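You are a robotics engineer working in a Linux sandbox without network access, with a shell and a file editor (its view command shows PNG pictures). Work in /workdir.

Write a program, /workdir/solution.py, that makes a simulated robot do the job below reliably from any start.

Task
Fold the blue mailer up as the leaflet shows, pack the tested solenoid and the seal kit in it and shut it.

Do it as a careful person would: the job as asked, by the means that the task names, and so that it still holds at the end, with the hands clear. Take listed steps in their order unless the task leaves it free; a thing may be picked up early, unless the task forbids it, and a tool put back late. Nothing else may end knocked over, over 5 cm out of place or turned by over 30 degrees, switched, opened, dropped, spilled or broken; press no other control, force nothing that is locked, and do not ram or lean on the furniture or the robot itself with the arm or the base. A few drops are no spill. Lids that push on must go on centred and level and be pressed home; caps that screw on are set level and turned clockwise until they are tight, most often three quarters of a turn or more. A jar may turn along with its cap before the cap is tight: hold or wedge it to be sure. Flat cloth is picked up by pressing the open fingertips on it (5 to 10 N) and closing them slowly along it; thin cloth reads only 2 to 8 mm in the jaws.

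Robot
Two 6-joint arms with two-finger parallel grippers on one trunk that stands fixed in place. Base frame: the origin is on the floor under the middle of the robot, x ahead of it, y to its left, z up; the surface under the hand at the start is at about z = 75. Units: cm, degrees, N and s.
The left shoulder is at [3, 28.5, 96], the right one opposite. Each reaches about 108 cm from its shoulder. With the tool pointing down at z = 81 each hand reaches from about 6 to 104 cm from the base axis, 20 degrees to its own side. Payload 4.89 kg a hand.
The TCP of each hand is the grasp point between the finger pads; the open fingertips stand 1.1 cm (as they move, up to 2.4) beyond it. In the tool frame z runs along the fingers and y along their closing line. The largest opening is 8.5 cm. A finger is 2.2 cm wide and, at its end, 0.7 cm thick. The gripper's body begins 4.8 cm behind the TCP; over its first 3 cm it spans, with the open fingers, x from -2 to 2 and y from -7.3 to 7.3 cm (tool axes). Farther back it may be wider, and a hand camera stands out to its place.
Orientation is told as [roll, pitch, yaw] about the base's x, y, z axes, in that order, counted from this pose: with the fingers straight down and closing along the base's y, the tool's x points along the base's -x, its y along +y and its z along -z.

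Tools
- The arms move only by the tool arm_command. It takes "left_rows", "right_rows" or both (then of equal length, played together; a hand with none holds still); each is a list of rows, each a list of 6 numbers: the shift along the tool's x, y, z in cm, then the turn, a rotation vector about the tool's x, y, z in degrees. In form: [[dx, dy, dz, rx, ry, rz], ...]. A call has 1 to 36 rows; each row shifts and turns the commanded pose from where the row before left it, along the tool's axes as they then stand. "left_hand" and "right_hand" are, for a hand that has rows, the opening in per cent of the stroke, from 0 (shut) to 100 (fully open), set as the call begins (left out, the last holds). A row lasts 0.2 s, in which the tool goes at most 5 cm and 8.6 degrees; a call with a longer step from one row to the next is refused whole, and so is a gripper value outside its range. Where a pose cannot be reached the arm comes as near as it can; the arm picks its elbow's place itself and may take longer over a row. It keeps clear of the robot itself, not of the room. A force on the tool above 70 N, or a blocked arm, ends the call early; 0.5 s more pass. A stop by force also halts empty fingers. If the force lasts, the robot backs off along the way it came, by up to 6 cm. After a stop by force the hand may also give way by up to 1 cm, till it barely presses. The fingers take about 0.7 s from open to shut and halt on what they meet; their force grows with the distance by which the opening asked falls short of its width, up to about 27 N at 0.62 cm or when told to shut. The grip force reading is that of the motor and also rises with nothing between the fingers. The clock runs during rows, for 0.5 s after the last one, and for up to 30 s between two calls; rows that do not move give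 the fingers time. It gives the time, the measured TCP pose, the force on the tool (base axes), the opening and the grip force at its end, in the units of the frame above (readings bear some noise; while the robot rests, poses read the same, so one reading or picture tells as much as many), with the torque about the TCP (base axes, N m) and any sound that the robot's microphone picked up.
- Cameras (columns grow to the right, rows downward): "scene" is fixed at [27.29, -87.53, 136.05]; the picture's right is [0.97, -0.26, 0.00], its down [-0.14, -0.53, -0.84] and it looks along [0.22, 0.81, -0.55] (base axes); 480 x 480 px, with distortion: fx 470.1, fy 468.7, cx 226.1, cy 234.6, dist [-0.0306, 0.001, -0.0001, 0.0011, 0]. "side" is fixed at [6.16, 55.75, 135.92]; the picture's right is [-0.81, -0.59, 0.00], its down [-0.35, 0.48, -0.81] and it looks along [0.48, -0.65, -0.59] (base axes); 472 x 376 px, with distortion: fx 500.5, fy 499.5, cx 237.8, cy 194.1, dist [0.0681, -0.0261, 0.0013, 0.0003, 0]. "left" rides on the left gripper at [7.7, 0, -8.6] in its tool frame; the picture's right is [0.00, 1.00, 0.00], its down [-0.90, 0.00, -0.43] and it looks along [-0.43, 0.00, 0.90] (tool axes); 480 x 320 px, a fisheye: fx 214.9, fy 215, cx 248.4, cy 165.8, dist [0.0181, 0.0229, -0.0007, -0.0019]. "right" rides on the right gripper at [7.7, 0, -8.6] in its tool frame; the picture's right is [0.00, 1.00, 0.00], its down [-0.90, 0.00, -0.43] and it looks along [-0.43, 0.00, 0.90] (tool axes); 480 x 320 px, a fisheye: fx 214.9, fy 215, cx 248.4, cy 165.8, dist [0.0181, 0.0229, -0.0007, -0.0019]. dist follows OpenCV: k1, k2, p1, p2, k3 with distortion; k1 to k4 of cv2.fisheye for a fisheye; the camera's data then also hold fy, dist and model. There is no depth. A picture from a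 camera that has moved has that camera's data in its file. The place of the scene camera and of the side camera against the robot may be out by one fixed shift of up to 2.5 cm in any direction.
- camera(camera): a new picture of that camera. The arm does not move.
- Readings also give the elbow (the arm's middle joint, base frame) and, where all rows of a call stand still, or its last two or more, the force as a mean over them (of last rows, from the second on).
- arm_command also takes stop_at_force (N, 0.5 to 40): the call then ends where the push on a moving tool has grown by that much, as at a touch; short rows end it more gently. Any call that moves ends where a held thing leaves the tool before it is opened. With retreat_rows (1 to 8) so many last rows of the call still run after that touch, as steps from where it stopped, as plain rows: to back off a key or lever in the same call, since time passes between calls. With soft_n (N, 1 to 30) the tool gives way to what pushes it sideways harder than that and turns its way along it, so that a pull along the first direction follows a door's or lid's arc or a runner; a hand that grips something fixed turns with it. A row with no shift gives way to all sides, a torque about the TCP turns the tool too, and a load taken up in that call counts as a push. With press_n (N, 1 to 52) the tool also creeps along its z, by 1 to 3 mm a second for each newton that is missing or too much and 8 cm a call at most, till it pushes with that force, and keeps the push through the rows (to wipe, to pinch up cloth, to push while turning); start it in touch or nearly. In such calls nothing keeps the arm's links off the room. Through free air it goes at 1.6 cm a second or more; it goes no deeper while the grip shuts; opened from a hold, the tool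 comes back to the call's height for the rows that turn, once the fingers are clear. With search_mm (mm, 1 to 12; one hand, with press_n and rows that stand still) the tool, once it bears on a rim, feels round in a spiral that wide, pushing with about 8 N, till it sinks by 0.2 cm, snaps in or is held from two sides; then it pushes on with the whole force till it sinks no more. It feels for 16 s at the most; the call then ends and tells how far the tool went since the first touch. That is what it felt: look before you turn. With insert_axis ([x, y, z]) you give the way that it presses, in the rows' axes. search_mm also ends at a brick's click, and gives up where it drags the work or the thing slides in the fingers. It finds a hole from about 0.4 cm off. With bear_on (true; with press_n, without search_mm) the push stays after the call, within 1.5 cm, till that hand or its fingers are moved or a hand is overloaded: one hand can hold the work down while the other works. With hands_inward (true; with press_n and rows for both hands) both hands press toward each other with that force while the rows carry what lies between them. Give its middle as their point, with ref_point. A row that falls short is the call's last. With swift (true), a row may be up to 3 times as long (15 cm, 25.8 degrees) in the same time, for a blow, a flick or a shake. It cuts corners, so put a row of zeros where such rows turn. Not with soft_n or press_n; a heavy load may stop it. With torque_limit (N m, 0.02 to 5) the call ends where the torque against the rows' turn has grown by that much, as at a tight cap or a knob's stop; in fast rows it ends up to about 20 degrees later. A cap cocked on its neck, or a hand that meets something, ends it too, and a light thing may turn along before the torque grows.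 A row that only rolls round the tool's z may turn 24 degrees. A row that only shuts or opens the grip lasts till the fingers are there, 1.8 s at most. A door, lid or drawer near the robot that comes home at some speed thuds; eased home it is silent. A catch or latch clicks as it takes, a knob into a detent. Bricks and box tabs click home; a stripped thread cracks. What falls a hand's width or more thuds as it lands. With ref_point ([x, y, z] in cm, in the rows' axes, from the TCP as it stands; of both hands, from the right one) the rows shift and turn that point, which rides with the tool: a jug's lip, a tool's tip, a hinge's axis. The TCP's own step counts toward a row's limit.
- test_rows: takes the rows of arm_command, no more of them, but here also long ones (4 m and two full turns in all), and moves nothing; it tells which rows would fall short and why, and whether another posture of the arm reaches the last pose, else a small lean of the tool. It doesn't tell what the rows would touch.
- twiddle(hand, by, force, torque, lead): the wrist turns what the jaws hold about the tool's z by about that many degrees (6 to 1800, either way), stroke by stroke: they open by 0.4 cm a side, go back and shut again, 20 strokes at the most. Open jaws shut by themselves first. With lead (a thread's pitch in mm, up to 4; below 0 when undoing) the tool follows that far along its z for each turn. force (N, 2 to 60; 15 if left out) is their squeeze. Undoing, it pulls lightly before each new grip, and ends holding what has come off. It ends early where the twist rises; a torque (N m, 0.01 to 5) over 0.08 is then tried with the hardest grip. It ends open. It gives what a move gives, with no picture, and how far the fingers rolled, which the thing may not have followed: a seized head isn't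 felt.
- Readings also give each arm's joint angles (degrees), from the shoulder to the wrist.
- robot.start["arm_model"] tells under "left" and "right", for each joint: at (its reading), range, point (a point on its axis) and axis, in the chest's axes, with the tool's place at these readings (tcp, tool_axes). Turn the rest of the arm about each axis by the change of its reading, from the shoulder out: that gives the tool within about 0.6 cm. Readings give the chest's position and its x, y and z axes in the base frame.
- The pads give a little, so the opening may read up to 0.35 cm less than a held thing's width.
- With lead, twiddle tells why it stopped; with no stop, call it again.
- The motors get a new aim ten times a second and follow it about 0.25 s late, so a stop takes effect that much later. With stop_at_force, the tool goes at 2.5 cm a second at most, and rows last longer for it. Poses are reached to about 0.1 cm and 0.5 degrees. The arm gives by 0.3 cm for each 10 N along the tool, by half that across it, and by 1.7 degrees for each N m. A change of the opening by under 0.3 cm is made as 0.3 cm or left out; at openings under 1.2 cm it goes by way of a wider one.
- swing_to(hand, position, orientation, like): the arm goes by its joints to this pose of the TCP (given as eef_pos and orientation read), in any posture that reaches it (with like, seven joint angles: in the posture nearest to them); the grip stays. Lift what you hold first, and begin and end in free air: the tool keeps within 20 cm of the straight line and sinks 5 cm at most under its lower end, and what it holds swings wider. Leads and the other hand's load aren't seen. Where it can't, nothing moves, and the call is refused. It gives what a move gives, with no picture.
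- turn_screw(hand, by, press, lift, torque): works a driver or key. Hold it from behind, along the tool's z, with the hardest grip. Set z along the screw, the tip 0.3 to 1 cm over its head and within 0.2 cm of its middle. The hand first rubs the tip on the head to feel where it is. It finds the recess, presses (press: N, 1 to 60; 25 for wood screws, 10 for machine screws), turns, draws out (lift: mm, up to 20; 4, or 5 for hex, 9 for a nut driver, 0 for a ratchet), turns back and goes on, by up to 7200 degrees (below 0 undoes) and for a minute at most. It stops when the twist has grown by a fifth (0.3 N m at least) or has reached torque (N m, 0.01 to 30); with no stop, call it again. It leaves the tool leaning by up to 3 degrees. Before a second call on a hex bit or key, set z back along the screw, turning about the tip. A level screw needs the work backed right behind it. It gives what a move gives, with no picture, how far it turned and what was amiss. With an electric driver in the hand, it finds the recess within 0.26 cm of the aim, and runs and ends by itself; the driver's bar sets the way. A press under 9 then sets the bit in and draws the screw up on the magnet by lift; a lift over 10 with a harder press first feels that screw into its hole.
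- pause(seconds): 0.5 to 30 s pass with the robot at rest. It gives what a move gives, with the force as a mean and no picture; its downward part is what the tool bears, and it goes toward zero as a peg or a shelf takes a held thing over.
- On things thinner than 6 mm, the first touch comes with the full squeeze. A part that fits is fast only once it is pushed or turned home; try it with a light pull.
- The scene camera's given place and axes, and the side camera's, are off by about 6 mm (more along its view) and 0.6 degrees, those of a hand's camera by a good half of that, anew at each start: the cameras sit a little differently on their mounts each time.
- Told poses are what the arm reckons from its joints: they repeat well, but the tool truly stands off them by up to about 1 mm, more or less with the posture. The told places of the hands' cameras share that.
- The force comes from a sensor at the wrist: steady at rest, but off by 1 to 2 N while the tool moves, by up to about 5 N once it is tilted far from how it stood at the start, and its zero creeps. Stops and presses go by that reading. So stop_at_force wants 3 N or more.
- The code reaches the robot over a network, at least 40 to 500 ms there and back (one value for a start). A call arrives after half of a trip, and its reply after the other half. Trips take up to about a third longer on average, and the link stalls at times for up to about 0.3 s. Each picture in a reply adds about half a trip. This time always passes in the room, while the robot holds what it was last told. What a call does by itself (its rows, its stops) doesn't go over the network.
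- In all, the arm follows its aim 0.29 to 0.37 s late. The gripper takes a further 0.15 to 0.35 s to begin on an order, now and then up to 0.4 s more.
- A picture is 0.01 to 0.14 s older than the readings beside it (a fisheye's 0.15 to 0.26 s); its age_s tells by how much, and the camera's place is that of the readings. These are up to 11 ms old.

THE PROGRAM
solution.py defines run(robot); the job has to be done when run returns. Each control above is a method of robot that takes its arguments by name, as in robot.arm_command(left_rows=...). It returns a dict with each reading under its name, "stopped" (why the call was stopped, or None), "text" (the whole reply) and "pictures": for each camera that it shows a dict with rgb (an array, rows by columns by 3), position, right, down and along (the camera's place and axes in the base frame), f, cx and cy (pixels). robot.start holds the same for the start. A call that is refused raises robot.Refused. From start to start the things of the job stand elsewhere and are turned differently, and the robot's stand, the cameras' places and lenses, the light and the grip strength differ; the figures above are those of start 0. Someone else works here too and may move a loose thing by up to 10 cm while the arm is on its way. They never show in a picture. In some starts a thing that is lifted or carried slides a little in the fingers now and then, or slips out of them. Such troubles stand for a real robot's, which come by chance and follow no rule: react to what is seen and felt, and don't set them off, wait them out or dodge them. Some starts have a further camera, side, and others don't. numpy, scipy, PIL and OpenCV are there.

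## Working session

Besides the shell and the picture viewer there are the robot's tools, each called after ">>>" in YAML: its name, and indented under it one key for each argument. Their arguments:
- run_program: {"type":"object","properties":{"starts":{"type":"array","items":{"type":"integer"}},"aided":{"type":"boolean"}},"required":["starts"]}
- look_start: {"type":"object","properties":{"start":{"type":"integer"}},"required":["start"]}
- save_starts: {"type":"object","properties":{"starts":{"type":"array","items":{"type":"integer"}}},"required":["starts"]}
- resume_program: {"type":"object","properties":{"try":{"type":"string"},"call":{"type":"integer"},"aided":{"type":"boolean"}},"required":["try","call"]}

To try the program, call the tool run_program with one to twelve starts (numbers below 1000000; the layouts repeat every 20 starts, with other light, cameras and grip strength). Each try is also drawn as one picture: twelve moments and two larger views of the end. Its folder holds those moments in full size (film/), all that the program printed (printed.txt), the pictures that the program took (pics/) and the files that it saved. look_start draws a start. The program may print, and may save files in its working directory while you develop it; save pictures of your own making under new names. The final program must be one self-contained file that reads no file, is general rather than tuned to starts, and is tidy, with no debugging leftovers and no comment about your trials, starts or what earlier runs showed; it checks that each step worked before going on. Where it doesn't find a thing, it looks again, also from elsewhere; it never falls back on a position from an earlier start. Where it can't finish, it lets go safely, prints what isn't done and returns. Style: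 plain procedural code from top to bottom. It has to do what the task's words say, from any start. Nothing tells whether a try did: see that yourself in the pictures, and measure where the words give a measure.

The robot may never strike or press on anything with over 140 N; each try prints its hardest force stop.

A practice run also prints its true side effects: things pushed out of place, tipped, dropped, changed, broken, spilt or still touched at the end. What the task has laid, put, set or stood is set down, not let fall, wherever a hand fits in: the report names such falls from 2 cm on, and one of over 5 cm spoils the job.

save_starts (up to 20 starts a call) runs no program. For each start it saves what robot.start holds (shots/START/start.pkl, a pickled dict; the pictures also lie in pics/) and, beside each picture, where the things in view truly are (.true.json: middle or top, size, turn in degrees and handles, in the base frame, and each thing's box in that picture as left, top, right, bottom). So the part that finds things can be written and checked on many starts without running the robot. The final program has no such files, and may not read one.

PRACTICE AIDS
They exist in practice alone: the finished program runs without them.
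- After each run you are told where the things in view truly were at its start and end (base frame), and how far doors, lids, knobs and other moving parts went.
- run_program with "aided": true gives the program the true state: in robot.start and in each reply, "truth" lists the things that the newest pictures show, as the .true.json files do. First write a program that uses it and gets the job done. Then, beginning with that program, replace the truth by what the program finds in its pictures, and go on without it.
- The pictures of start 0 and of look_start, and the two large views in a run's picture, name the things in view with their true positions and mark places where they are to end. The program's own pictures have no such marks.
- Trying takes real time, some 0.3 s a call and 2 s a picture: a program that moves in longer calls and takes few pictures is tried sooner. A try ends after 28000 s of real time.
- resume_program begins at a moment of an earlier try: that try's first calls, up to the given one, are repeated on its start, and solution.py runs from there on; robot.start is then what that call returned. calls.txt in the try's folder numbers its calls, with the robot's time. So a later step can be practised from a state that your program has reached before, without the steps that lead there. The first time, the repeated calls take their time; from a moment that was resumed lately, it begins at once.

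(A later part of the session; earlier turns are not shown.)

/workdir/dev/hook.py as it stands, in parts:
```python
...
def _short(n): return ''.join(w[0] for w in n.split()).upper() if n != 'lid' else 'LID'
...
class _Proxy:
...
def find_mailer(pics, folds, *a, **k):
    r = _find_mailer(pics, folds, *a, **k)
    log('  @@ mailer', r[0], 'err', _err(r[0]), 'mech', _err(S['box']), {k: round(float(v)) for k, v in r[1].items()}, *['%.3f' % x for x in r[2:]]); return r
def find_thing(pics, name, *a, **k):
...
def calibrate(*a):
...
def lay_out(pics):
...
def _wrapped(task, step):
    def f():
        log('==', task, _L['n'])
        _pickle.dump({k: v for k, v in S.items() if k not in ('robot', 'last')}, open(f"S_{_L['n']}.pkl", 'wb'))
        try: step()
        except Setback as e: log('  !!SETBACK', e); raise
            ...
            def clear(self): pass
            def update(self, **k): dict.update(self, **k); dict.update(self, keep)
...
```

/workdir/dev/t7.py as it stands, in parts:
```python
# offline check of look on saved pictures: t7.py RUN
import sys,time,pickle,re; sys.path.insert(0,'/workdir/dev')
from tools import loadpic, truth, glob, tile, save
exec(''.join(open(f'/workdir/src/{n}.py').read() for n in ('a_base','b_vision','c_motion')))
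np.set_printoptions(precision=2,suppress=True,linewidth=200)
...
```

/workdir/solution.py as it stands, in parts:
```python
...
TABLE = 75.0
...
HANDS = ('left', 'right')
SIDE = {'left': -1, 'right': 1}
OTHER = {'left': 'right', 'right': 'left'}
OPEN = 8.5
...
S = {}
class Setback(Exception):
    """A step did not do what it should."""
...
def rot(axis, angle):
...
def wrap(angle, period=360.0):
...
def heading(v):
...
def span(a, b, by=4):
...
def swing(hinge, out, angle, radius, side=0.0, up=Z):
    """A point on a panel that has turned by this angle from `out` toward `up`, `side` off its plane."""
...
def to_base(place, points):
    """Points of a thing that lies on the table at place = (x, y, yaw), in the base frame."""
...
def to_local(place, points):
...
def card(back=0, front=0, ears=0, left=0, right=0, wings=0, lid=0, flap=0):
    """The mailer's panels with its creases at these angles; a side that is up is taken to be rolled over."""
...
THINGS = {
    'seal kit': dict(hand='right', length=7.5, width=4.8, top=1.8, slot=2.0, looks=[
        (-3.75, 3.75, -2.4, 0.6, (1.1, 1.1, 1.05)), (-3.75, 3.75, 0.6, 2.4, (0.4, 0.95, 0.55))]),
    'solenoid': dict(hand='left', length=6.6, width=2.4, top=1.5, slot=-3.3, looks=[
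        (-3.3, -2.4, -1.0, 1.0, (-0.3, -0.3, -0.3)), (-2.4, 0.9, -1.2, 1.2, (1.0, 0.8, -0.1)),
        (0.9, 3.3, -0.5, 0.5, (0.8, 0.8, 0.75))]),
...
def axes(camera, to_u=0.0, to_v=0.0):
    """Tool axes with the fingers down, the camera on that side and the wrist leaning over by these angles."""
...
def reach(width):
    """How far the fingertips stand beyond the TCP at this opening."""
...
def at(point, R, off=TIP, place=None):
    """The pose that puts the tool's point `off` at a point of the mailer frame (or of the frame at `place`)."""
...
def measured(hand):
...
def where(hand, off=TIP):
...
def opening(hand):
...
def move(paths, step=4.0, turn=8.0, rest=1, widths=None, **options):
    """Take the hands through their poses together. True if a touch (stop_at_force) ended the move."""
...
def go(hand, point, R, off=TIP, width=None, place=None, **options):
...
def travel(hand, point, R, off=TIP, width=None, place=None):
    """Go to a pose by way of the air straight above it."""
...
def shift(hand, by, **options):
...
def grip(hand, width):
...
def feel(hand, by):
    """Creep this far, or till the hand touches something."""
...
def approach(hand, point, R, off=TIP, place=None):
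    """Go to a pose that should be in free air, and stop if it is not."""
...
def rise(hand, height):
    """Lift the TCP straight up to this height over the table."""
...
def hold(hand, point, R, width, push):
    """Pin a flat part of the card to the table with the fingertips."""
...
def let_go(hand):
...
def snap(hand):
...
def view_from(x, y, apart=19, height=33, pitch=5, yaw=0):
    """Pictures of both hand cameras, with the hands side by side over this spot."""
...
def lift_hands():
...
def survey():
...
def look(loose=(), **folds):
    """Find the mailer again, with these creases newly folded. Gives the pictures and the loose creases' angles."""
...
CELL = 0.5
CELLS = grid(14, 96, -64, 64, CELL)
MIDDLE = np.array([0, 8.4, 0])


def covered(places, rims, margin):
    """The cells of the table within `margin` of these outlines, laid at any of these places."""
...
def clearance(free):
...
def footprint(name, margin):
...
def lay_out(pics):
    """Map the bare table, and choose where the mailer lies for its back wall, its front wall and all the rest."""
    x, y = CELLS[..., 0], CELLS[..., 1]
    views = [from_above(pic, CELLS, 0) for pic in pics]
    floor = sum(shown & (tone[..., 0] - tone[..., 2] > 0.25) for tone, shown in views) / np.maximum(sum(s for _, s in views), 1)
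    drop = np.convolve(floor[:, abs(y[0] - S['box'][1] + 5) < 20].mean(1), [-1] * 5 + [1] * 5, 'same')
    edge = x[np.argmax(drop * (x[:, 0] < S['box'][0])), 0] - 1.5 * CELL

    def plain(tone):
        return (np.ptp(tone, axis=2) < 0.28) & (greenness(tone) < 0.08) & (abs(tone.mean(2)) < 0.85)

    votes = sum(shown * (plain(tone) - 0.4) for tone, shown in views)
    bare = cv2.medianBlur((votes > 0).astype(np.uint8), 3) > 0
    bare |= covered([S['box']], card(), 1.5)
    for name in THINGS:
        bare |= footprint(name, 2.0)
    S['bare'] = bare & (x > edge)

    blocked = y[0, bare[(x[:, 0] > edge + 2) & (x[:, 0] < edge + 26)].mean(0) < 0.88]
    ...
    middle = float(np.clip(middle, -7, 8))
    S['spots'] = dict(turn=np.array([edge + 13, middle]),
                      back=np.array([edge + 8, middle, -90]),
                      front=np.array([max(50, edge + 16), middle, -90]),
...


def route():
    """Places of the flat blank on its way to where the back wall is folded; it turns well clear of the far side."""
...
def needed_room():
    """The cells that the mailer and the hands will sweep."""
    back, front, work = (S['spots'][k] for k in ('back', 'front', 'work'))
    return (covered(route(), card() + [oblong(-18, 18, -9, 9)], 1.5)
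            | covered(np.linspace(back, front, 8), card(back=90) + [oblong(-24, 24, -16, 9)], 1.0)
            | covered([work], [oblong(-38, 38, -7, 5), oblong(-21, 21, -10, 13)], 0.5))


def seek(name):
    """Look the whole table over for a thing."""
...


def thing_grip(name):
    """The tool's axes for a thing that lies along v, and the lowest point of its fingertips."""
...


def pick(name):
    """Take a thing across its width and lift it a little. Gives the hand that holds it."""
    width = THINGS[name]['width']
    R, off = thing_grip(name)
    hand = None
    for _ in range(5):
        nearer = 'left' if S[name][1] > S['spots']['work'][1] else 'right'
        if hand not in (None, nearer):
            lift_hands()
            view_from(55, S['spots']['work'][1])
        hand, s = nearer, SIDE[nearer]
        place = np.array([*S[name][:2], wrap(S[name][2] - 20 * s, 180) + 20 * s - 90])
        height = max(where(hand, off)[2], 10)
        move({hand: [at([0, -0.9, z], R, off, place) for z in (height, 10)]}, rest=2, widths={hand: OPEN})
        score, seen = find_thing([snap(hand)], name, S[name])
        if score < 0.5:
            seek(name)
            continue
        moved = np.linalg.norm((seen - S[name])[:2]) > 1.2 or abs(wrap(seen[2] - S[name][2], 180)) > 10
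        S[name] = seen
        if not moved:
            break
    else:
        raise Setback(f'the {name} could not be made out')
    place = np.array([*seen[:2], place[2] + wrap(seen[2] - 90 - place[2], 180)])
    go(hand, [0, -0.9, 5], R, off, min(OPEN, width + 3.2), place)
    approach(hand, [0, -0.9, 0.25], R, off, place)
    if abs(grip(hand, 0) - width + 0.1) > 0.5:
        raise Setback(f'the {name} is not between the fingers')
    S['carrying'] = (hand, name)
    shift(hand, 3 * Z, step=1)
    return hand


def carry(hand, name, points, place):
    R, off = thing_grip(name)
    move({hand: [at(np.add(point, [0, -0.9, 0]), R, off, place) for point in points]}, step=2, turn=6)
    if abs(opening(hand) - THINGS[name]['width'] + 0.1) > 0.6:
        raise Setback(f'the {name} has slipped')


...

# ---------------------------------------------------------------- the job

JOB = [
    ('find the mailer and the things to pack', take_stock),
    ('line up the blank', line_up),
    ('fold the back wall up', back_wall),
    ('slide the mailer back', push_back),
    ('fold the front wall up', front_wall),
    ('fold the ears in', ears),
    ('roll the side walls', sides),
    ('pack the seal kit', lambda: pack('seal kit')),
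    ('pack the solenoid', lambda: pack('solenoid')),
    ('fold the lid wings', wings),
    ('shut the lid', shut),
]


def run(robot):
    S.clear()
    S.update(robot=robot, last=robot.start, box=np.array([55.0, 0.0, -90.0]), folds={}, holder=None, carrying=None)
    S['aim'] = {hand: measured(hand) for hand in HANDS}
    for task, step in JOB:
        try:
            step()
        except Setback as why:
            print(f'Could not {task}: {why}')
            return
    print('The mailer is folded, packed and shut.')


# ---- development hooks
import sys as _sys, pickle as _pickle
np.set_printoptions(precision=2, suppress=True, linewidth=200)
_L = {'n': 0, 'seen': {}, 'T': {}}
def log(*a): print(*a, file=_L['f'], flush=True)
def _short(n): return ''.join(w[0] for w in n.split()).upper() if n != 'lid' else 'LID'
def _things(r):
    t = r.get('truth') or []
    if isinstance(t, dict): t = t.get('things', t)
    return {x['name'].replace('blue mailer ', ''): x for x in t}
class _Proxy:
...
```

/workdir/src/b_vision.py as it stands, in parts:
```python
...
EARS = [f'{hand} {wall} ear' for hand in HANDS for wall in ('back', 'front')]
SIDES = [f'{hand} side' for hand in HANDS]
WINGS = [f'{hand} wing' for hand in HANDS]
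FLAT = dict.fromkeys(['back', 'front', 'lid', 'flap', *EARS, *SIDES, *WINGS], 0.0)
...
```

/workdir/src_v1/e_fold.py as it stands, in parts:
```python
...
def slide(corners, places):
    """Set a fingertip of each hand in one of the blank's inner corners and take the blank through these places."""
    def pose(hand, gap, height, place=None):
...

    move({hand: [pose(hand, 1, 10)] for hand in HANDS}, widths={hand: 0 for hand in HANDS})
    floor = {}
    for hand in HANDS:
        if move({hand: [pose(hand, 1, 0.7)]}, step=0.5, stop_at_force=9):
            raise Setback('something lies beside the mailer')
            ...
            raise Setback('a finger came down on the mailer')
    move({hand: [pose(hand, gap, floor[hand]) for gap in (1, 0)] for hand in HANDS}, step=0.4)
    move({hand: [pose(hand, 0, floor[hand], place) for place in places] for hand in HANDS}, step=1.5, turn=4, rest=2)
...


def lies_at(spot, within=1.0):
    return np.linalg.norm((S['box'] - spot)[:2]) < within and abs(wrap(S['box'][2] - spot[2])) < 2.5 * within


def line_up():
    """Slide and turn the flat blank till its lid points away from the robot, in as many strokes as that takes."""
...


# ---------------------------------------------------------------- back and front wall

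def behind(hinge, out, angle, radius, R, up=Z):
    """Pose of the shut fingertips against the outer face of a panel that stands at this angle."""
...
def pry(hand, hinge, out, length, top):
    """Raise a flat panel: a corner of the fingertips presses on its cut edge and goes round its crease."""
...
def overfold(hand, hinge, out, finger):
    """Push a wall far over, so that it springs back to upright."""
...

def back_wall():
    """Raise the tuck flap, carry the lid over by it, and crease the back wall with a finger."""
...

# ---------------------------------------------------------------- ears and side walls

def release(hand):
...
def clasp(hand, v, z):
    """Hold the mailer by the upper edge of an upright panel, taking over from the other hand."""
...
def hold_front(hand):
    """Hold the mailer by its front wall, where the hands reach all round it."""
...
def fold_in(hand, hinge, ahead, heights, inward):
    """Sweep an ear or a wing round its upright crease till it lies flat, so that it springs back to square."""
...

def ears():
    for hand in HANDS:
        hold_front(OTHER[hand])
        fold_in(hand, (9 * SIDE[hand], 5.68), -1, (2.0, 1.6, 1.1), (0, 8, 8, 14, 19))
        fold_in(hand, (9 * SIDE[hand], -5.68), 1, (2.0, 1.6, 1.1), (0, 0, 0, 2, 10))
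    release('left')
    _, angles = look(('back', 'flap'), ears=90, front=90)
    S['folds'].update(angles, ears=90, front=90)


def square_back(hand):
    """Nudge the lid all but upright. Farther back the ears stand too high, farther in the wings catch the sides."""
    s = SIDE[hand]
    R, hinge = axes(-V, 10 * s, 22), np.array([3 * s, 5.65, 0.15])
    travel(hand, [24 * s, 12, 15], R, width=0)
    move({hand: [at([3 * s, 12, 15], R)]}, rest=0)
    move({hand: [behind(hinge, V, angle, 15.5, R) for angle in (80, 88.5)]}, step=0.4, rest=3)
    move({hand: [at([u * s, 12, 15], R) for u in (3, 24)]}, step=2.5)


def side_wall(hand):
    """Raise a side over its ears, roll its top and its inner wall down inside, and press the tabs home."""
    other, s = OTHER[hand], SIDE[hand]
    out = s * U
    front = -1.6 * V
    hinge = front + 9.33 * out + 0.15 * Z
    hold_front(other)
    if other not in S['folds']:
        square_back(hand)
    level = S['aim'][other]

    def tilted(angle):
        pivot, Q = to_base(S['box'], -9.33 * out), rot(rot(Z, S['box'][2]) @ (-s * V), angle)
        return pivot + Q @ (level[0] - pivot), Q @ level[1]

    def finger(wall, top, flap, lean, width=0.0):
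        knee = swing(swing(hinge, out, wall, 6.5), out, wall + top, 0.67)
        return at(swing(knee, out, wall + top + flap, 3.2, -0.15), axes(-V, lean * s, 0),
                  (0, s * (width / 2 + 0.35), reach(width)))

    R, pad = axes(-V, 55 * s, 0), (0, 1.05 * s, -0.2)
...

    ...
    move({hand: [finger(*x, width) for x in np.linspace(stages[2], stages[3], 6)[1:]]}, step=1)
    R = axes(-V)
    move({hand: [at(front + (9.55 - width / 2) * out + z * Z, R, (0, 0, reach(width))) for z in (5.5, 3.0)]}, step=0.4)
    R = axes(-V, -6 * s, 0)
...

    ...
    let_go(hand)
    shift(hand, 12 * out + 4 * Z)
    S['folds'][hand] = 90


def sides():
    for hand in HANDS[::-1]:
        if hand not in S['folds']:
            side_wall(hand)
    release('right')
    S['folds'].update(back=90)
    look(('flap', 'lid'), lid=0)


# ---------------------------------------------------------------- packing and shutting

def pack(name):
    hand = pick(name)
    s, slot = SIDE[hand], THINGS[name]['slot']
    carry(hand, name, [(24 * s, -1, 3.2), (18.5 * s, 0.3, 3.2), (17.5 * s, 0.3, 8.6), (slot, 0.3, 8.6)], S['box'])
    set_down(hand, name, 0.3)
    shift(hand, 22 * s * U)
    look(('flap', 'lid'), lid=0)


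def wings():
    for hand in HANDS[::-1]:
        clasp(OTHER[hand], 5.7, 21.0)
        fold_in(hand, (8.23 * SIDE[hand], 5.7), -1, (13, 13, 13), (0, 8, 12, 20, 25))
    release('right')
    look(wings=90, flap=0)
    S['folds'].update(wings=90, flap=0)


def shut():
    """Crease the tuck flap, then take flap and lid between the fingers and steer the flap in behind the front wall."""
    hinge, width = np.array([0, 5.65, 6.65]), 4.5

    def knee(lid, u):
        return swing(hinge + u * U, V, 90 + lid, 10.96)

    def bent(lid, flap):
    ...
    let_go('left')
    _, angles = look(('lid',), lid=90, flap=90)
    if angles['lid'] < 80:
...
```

```bash
cd /workdir; cat > dev/ed.py <<'P'
def sub(path, old, new):
    s=open(path).read()
    assert s.count(old)==1, (path, old, s.count(old))
    open(path,'w').write(s.replace(old,new))
def between(path, a, b, new):
    s=open(path).read()
    i=s.index(a); j=s.index(b,i) if b else len(s)
    open(path,'w').write(s[:i]+new+s[j:])
A,B,C,D,E,F=[f'/workdir/src/{n}.py' for n in ('a_base','b_vision','c_motion','d_table','e_fold','f_run')]
P
cat > /tmp/e1.py <<'P'
import sys; sys.path.insert(0,'/workdir/dev')
from ed import *
sub(D,"covered([S['box']], card(), 1.5)","covered([S['box']], card(FLAT), 1.5)")
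sub(D,"back=np.array([edge + 8, middle, -90])","back=np.array([edge + 9, middle, -90])")
sub(D,"covered(route(), card() + ","covered(route(), card(FLAT) + ")
sub(D,"card(back=90) + ","card({**FLAT, 'back': 90}) + ")
between(D,'def seek(','def thing_grip','''def survey_sides():
    return view_from(56, 0, apart=32, height=28, pitch=12)


def seek(name):
    """Look the whole table over for a thing."""
    for views in (survey, survey_sides):
        score, place = find_thing(views(), name)
        if score > LIKE:
            S[name] = place
            return
    raise Setback(f'the {name} is nowhere to be seen')


''')
sub(D,"MIDDLE = np.array([0, 8.4, 0])\n","MIDDLE = np.array([0, 8.4, 0])\nLIKE = 0.76\nLOW, HIGH = 2.0, 8.6\n")
between(D,'def pick(',None,'''def pick(name):
    """Take a thing across its width and lift it a little. Gives the hand that holds it."""
    width = THINGS[name]['width']
    R, off = thing_grip(name)
    hand = None
    for _ in range(5):
        nearer = 'left' if S[name][1] > S['spots']['work'][1] else 'right'
        if hand not in (None, nearer):
            lift_hands()
            view_from(55, S['spots']['work'][1])
        hand, s = nearer, SIDE[nearer]
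        place = np.array([*S[name][:2], wrap(S[name][2] - 20 * s, 180) + 20 * s - 90])
        go(hand, [0, -0.9, max(where(hand, off)[2], 10)], R, off, OPEN, place)
        approach(hand, [0, -0.9, 10], R, off, place)
        score, seen = find_thing([snap(hand)], name, S[name])
        if score < LIKE - 0.1:
            seek(name)
            continue
        moved = np.linalg.norm((seen - S[name])[:2]) > 1.2 or abs(wrap(seen[2] - S[name][2], 180)) > 10
        S[name] = seen
        if not moved:
            break
    else:
        raise Setback(f'the {name} could not be made out')
    place = np.array([*seen[:2], place[2] + wrap(seen[2] - 90 - place[2], 180)])
    go(hand, [0, -0.9, 5], R, off, min(OPEN, width + 3.2), place)
    approach(hand, [0, -0.9, 0.25], R, off, place)
    grip(hand, 0)
    if not holds(hand, name):
        raise Setback(f'the {name} is not between the fingers')
    S['carrying'] = (hand, name)
    shift(hand, (LOW - 0.25) * Z, step=0.6, rest=0)
    return hand


def holds(hand, name):
    return abs(opening(hand) - THINGS[name]['width'] + 0.1) < 0.5


def carry(hand, name, point, place):
    """Take the held thing to a point of the frame at `place`, lying along v; it goes high only over clutter."""
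    R, off = thing_grip(name)
    start, goal = to_base(S['box'], where(hand, off)), to_base(place, point)
    line = np.round((np.linspace(start, goal, 30)[:, :2] - CELLS[0, 0]) / CELL).astype(int)
    free = S['bare'] & ~np.any([footprint(other, 0) for other in THINGS if other != name], 0)
    room = map_coordinates(clearance(free | (CELLS[..., 0] < S['edge'] + 1)), line.T, order=0)
    height = max(point[2], HIGH if room.min() < min(4.5, room[0] - 0.5, room[-1] - 0.5) else 0)
    shift(hand, max(height - (start[2] - TABLE), 0) * Z, step=1.5, rest=0)
    go(hand, [point[0], point[1] - 0.9, height], R, off, place=place, step=2, turn=6)
    if not holds(hand, name):
        raise Setback(f'the {name} has slipped')


def set_down(hand, name, floor):
    """Lower what the hand holds till it rests at this height, and let it go."""
    _, off = thing_grip(name)
    drop = where(hand, off)[2] - floor
    touched = shift(hand, -(drop - 1.2) * Z, step=0.4, rest=0, stop_at_force=6) or feel(hand, -1.8 * Z)
    if not touched or where(hand, off)[2] > floor + 2.2:
        raise Setback(f'the {name} did not come to rest')
    drop_from_mind(hand, name)
    grip(hand, THINGS[name]['width'] + 0.8)
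    shift(hand, 3 * Z, step=0.5, rest=0)
    rise(hand, 14)


def drop_from_mind(hand, name):
    """Note that a thing is no longer carried and lies about where the hand is."""
    p, R = measured(hand)
    S[name] = np.array([*p[:2], heading(R[:, 0])])
    S['carrying'] = None


def make_room():
    """Move the things to pack out of the way of the work, if they lie in it."""
    room = needed_room()
    for name in THINGS:
        if not (footprint(name, 0.3) & room).any():
            continue
        others = np.any([footprint(other, 3) for other in THINGS if other != name], 0)
        spare = np.minimum(clearance(S['bare'] & ~others) - 1.0, clearance(~room))
        own_side = (CELLS[..., 1] - S['spots']['work'][1]) * (S[name][1] - S['spots']['work'][1]) > 0
        merit = np.minimum(spare, 7) - 0.03 * np.linalg.norm(CELLS - S[name][:2], axis=2)
        merit[~own_side | (CELLS[..., 0] > 82) | (CELLS[..., 0] < 33)] = -np.inf
        best = np.unravel_index(np.argmax(merit), merit.shape)
        if spare[best] < 3:
            raise Setback(f'there is no room to put the {name} aside')
        if np.linalg.norm(CELLS[best] - S[name][:2]) > 2:
            hand = pick(name)
            carry(hand, name, (0, 0, LOW), [*CELLS[best], -90])
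            set_down(hand, name, 0)
            rise(hand, 30)


def take_stock():
    """Find the flat blank and the two things, and plan the use of the table."""
    pics = survey()
    place, _, fit = find_mailer(pics, FLAT)
    if fit < 0.8:
        pics += survey_sides()
        place, _, fit = find_mailer(pics, FLAT)
    if fit < 0.7:
        raise Setback('the flat mailer is nowhere to be seen')
    x, y, _ = to_base(place, MIDDLE)
    pics += view_from(np.clip(x, 45, 68), y, apart=15, height=24, pitch=0, yaw=85)
    if np.linalg.norm((find_mailer(pics[-2:], FLAT, place)[0] - place)[:2]) > 2:
        raise Setback('the mailer was moved')
    pics, S['box'] = calibrate(pics, place)
    for name in THINGS:
        score, S[name] = find_thing(pics, name)
        if score < LIKE:
            seek(name)
    lay_out(pics)
''')
s=open(D).read().replace('drop_from_mind','note_place'); open(D,'w').write(s)
sub(D,"    edge = x[np.argmax(drop","    edge = S['edge'] = x[np.argmax(drop")

# ---- folding
sub(E,"""    move({hand: [pose(hand, 1, 10)] for hand in HANDS}, widths={hand: 0 for hand in HANDS})
    floor = {}
    for hand in HANDS:
        if move({hand: [pose(hand, 1, 0.7)]}, step=0.5, stop_at_force=9):""","""    move({hand: [pose(hand, 0.75, 10)] for hand in HANDS}, widths={hand: 0 for hand in HANDS})
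    floor = {}
    for hand in HANDS:
        if move({hand: [pose(hand, 0.75, 0.7)]}, step=0.5, stop_at_force=9):""")
between(E,"    move({hand: [pose(hand, gap, floor[hand]) for gap in (1, 0)]","def lies_at","""    paths = {hand: [pose(hand, 0.75, floor[hand])] + [pose(hand, 0, floor[hand], place) for place in [S['box'], *places]]
             for hand in HANDS}
    if move(paths, step=0.8, turn=3, rest=2, stop_at_force=20):
        raise Setback('the mailer is caught on something')
    S['box'] = np.array([*places[-1][:2], wrap(places[-1][2])])
    move({hand: [pose(hand, 0.5, floor[hand] + 0.1), pose(hand, 0.5, 10)] for hand in HANDS})


""")
between(E,"def line_up():","# ---------------------------------------------------------------- back and front wall",'''def best_stroke(places, limit):
    """How many of these places the hands can take the blank through without standing more askew than `limit`,
    and by which pair of opposite corners."""
    strokes = []
    for su, sv in ((1, 1), (1, -1), (-1, 1), (-1, -1)):
        first = wrap(S['box'][2] + heading([15.25 * su, 6.3 * sv]) - 90)
        skew = np.array([abs(first + place[2] - places[0][2]) for place in places])
        if abs(first) < 72:
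            count = int(np.argmax(np.append(skew, np.inf) > max(limit, abs(first) + 0.1)))
            strokes.append((-count, skew[:count].max(), su, sv))
    count, _, su, sv = min(strokes)
    return places[:-count], {'left': (su, sv), 'right': (-su, -sv)}


def line_up():
    """Slide and turn the flat blank till its lid points away from the robot, in as many strokes as that takes."""
    look()
    for _ in range(5):
        make_room()
        look()
        if lies_at(S['spots']['back']):
            return
        places = route()
        stroke, corners = best_stroke(places, 55)
        if len(stroke) < len(places):
            stroke, corners = best_stroke(places, 73)
        slide(corners, stroke)
        look()
    raise Setback('the blank would not go into place')


''')
between(E,"def back_wall():","# ---------------------------------------------------------------- ears and side walls",'''def carry_lid_over():
    """Take the tuck flap, raising it first if it lies flat, and swing it over with the lid and the back wall."""
    hinge = np.array([0, 5.65, 0.15])
    back, flap = max(S['folds']['back'], 0), S['folds']['flap']
    if back + flap < 28:
        hold('right', (2, -1), axes(-V, 0, -10), OPEN, 32)
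        pry('left', (0, 23.11), V, 5.84, 60)
        flap = 32
    else:
        hold('right', (18, 0), axes(U, 15, 0), OPEN, 25)

    def on_flap(back, slope, radius):
        return at(swing(swing(hinge, V, back, 17.46), V, slope, radius), R)

    R = axes(-U, 0, 10)
    middle = swing(swing(hinge, V, back, 17.46), V, back + flap, 3.2)
    travel('left', middle + 4.5 * Z, R, width=6.5)
    approach('left', middle - 0.2 * Z, R)
    move({'left': [on_flap(back, 80, 2.3)]}, step=0.3)
    if not 0.15 < grip('left', 0) < 0.6:
        raise Setback('the tuck flap is not between the fingers')
    move({'left': [on_flap(a, 80, 2.3) for a in span(back, 0)]}, rest=0)
    feel('left', -2.5 * Z)
    off = R.T @ (swing(hinge, V, 0, 17.46) - where('left', np.zeros(3)))
    if abs(where('right')[0]) < 9:
        let_go('right')
        hold('right', (18, 0), axes(U, 15, 0), OPEN, 25)

    def carried(angle):
        lean = 90 - np.interp(angle, [0, 70, 140], [80, 100, 125])
        return at(swing(hinge, V, angle, 17.35), axes(-U, 0, lean), off)

    move({'left': [carried(a) for a in (*span(0, 143), *span(143, 76))]})
    if opening('left') < 0.15:
        raise Setback('the tuck flap slipped out of the fingers')
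    grip('left', 3)
    rise('left', 28)


def back_wall():
    """Bring the back wall up by the lid, and crease it with a finger."""
    hinge = np.array([0, 5.65, 0.15])

    def finger(angle):
        return behind(hinge, V, angle, 5.6, axes(-U, -15, np.interp(angle, [70, 150], [30, 0])))

    if look('back', 'flap') < 58 and S['folds']['back'] < 58:
        line_up()
        carry_lid_over()
    else:
        hold('right', (18, 0), axes(U, 15, 0), OPEN, 25)
    R = axes(-U, -15, 30)
    move({'left': [at([-20, 12, 25], axes(-U)), at([-19, 15, 7], R), at([0, 14, 6], R), finger(60)]}, widths={'left': 0})
    overfold('left', hinge, V, finger)
    shift('left', 5 * V + 2 * Z, rest=0)
    shift('left', -20 * U, rest=0)
    let_go('right')
    S['folds'].update({f'{hand} back ear': -38 for hand in HANDS}, flap=5)
    if look('back', expect=92) < 78:
        raise Setback('the back wall does not stay up')


def push_back():
    """Slide the mailer away from the table's edge, so that the front wall lies on the table."""
    for _ in range(3):
        if lies_at(S['spots']['front'], 1.5):
            return
        slide({hand: (SIDE[hand], -1) for hand in HANDS}, [S['spots']['front']])
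        look()
    raise Setback('the mailer would not go into place')


def front_wall():
    """Raise the front wall by its edge, hook a finger under it and crease it."""
    hinge = np.array([-4.5, -5.65, 0.15])

    def finger(angle):
        R = axes(-V, -22, np.interp(angle, [60, 130], [-25, -8]))
        return behind(hinge, -V, angle, np.interp(angle, [60, 140], [5.0, 5.3]), R)

    flat = look('front') < 22
    push_back()
    R = axes(-V, 20, -10)
    travel('right', [1, -5, 6] if flat else [1, -3, 12], R, width=0)
    hold('right', (1, 2.6), R, 0, 32)
    if flat:
        pinned = where('right')
        pry('left', (-2.5, -5.65), -V, 6.45, 66)
        S['box'][:2] = to_base(S['box'], where('right') - pinned)[:2]
    R = axes(-V, -22, -25)
    move({'left': [at([-4.5, v, z], R) for v, z in ((-14, 7), (-13, 1.6), (-11.8, 1.6))] + [finger(60)]},
         step=1, widths={'left': 0})
    overfold('left', hinge, -V, finger)
    shift('left', -2.5 * V, rest=0)
    rise('left', 14)
    let_go('right')
    for hand in HANDS:
        shift(hand, 16 * SIDE[hand] * U + 4 * Z, rest=0)
    S['folds'].update({f'{hand} front ear': -36 for hand in HANDS})
    if look('front', expect=90) < 70:
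        raise Setback('the front wall does not stay up')


''')
sub(E,"if look('back', 'flap') < 58 and S['folds']['back'] < 58:","look('back', 'flap')\n    if S['folds']['back'] < 58:")
between(E,"def ears():","def side_wall(",'''def ears():
    look()
    for hand in HANDS:
        hold_front(OTHER[hand])
        fold_in(hand, (9 * SIDE[hand], 5.68), -1, (2.0, 1.6, 1.1), (0, 8, 8, 14, 19))
        fold_in(hand, (9 * SIDE[hand], -5.68), 1, (2.0, 1.6, 1.1), (0, 0, 0, 2, 10))
    release('left')
    S['folds']['front'] = 90
    if look(*EARS, expect=90) < 0:
        raise Setback('an ear still stands out')
    S['folds'].update(dict.fromkeys(EARS, 90))


def square_back(hand):
    """Set the back wall all but upright by a wing of the lid, and sweep that wing back a little.

    Farther back the ears would stand too high for the side walls; farther in the wing would catch them.
    """
    s = SIDE[hand]
    R, spot = rot(Z, 7 * s) @ axes(s * U, 20 * s, 0), np.array([11.5 * s, 6.4, 12.5])
    travel(hand, spot + [12 * s, 0, 6], R, width=6)
    go(hand, spot + [2.2 * s, 0, 6], R, rest=0)
    approach(hand, spot, R)
    if not 0.15 < grip(hand, 0) < 0.6:
        raise Setback("the lid's wing is not between the fingers")
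    grip(hand, 3)
    shift(hand, [12 * s, 0, 3])


def raise_side(hand, hinge, width):
    """Tip the mailer to get a finger under a flat side, lift it, and bend its top and inner wall inward."""
    other, s = OTHER[hand], SIDE[hand]
    out, level = s * U, S['aim'][other]

    def tilted(angle):
        pivot, Q = to_base(S['box'], -9.33 * out), rot(rot(Z, S['box'][2]) @ (-s * V), angle)
        return pivot + Q @ (level[0] - pivot), Q @ level[1]

    def finger(wall, top, flap, lean, gap=0.0):
        knee = swing(swing(hinge, out, wall, 6.5), out, wall + top, 0.67)
        return at(swing(knee, out, wall + top + flap, 3.2, -0.15), axes(-V, lean * s, 0),
                  (0, s * (gap / 2 + 0.35), reach(gap)))

    R, pad = axes(-V, 55 * s, 0), (0, 1.05 * s, -0.2)
    go(hand, [28 * s, hinge[1], 12], R, width=0)
    approach(hand, [26.5 * s, hinge[1], 3.6], R, pad)
    move({other: [tilted(4), tilted(9)]}, step=0.6)
    go(hand, [22.1 * s, hinge[1], 3.6], R, pad, step=1)
    move({other: [tilted(4), level]}, step=0.6)
    move({hand: [at(swing(hinge, out, a, 13.3), R, pad) for a in span(16, 52)]}, step=1)

    stages = np.array([(55, 8, 8, 50), (90, 10, 8, 35), (90, 50, 8, 20), (90, 85, 8, 0)], float)
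    move({hand: [finger(*x) for i in (0, 1) for x in np.linspace(stages[i], stages[i + 1], 8)]}, step=1)
    for gap in (1.5, 3, width):
        move({hand: [finger(*stages[2], gap)]}, step=0.5, widths={hand: gap})
    move({hand: [finger(*x, width) for x in np.linspace(stages[2], stages[3], 6)[1:]]}, step=1)


def raise_side_again(hand, hinge, width, angle):
    """Straddle a side that is bent but has sprung back to this angle, and stand it up."""
    s = SIDE[hand]

    def finger(angle, radius):
        return at(swing(hinge, s * U, angle, radius, -0.22), axes(-V, (90 - angle) * s, 0), (0, s * width / 2, reach(width)))

    move({hand: [finger(angle - 10, radius) for radius in (20, 11)]}, widths={hand: width})
    move({hand: [finger(a, 5.9) for a in span(angle - 10, 90)]}, step=0.6)


''')
between(E,"def side_wall(","    R = axes(-V)\n    move({hand: [at(front + (9.55",'''def side_wall(hand):
    """Raise a side over its ears, roll its top and its inner wall down inside, and press the tabs home."""
    s, width = SIDE[hand], 4.4
    out, front = s * U, -1.6 * V
    hinge = front + 9.33 * out + 0.15 * Z
    hold_front(OTHER[hand])
    square_back(hand)
    clicks, angle = S['clicks'], S['folds'][hand + ' side']
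    if angle < 35:
        raise_side(hand, hinge, width)
    else:
        raise_side_again(hand, hinge, width, angle)
''')
between(E,"    shift(hand, 12 * out + 4 * Z)\n","def wings():",'''    shift(hand, 12 * out + 4 * Z)
    if S['clicks'] == clicks:
        raise Setback(f'the tabs of the {hand} side wall did not click home')


def sides():
    look(*SIDES)
    for hand in HANDS[::-1]:
        if S['folds'][hand + ' side'] < 78:
            side_wall(hand)
    if S['holder']:
        release(S['holder'][0])
    if look(*SIDES, expect=90) < 78:
        raise Setback('a side wall does not stay up')
    S['folds'].update(dict.fromkeys(SIDES, 90))


# ---------------------------------------------------------------- packing and shutting

def packed(name):
    look()
    score, place = find_thing(S['pics'], name, S['box'])
    u, v, _ = to_local(S['box'], [*place[:2], TABLE])
    return score > LIKE - 0.19 and abs(u) < 7 and abs(v) < 4


def beside(hand, height):
    """A point by the mailer from which the way in is clear of its upright lid."""
    return 21 * SIDE[hand], -0.5, height


def pack(name):
    if packed(name):
        return
    hand = pick(name)
    carry(hand, name, beside(hand, LOW), S['box'])
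    carry(hand, name, (*THINGS[name]['slot'], HIGH), S['box'])
    set_down(hand, name, 0.3)
    shift(hand, 22 * SIDE[hand] * U)
    if not packed(name):
        raise Setback(f'the {name} is not to be seen in the mailer')


''')
between(E,"def wings():","def shut():",'''def wings():
    look()
    for hand in HANDS[::-1]:
        clasp(OTHER[hand], 5.7, 21.0)
        fold_in(hand, (8.23 * SIDE[hand], 5.7), -1, (13, 13, 13), (0, 8, 12, 20, 25))
    release('right')
    if look(*WINGS, expect=90) < 65:
        raise Setback('a wing of the lid still stands out')


''')
between(E,"    _, angles = look(('lid',), lid=90, flap=90)",None,'''    look('lid', 'flap', expect=90)
    if S['folds']['lid'] < 68 or S['folds']['flap'] < 78:
        raise Setback('the lid does not stay shut with its flap inside')
''')
open(F,'w').write('''

# ---------------------------------------------------------------- the job

def withdraw(hand):
    """Set down or let go what a hand has, and draw it back along its fingers."""
    S['aim'][hand] = measured(hand)
    if S['carrying'] and S['carrying'][0] == hand:
        name = S['carrying'][1]
        if holds(hand, name):
            if S['folds']['front'] > 45 and abs(where(hand)[0]) < 18:
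                carry(hand, name, beside(hand, HIGH), S['box'])
            set_down(hand, name, 0)
        else:
            note_place(hand, name)
    if S['aim'][hand][0][2] < TABLE + 28:
        if opening(hand) > 0.15:
            grip(hand, opening(hand) + 2)
        shift(hand, -10 * rot(Z, -S['box'][2]) @ S['aim'][hand][1][:, 2], step=1, stop_at_force=25)
        rise(hand, 28)


def back_off():
    """Get both hands clear, the one that holds the mailer last."""
    holder, S['holder'] = S['holder'] or ['right'], None
    for hand in (OTHER[holder[0]], holder[0]):
        try:
            withdraw(hand)
        except (Setback, S['robot'].Refused) as why:
            print(f'The {hand} hand did not come clear: {why}')


JOB = [
    ('find the mailer and the things to pack', take_stock),
    ('line up the blank', line_up),
    ('fold the back wall up', back_wall),
    ('fold the front wall up', front_wall),
    ('fold the ears in', ears),
    ('roll the side walls', sides),
    ('pack the solenoid', lambda: pack('solenoid')),
    ('pack the seal kit', lambda: pack('seal kit')),
    ("fold the lid's wings", wings),
    ('shut the lid', shut),
]


def run(robot):
    S.clear()
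    S.update(robot=robot, last=robot.start, box=np.array([55.0, 0.0, -90.0]), folds=dict(FLAT),
             pics=None, holder=None, carrying=None, clicks=0)
    S['aim'] = {hand: measured(hand) for hand in HANDS}
    for index, (task, step) in enumerate(JOB):
        for _ in range(4):
            try:
                step()
                break
            except (Setback, robot.Refused) as why:
                print(f'Setback on the way to {task}: {why}')
                back_off()
        else:
            print('Not done: ' + '; '.join(task for task, _ in JOB[index:]))
            return
    print('The mailer is folded, packed and shut.')
''')
H='/workdir/dev/hook.py'
sub(H,"{k: round(float(v)) for k, v in r[1].items()}","' '.join(f'{_short(k).lower()}{r[1][k]:.0f}' for k in (a[1] if len(a) > 1 else ()))")
sub(H,"not in ('robot', 'last')}","not in ('robot', 'last', 'pics')}")
P
python3 /tmp/e1.py && dev/m.sh && python3 -m pyflakes solution.py 2>/dev/null | head; sed -n '/^def side_wall/,/^def sides/p' src/e_fold.py
```

```text
def side_wall(hand):
    """Raise a side over its ears, roll its top and its inner wall down inside, and press the tabs home."""
    s, width = SIDE[hand], 4.4
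    out, front = s * U, -1.6 * V
    hinge = front + 9.33 * out + 0.15 * Z
    hold_front(OTHER[hand])
    square_back(hand)
    clicks, angle = S['clicks'], S['folds'][hand + ' side']
    if angle < 35:
        raise_side(hand, hinge, width)
    else:
        raise_side_again(hand, hinge, width, angle)
    R = axes(-V)
    move({hand: [at(front + (9.55 - width / 2) * out + z * Z, R, (0, 0, reach(width))) for z in (5.5, 3.0)]}, step=0.4)
    R = axes(-V, -6 * s, 0)
    for width in (3.4, 2.6, 2.0, 1.1):
        go(hand, front + 9.52 * out + 5.6 * Z, R, (0, -s * max(width, 1.3) / 2, reach(width) - 3.75), width, step=0.5, rest=3)
    shift(hand, -0.6 * Z, step=0.15)
    pinched = opening(hand)
    grip(hand, 3)
    rise(hand, 12)
    if not 0.6 < pinched < 1.6:
        raise Setback(f'the {hand} side wall did not close over its ears')

    R = axes(-V, 0, -15)
    go(hand, 9 * out + 11 * Z, R, width=0)
    approach(hand, 9 * out + 7.9 * Z, R)
    if not feel(hand, -1.5 * Z):
        raise Setback(f'the {hand} side wall does not stay up')
    press(hand, -Z, 32, rest=10)
    let_go(hand)
    shift(hand, 12 * out + 4 * Z)
    if S['clicks'] == clicks:
        raise Setback(f'the tabs of the {hand} side wall did not click home')


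def sides():
```

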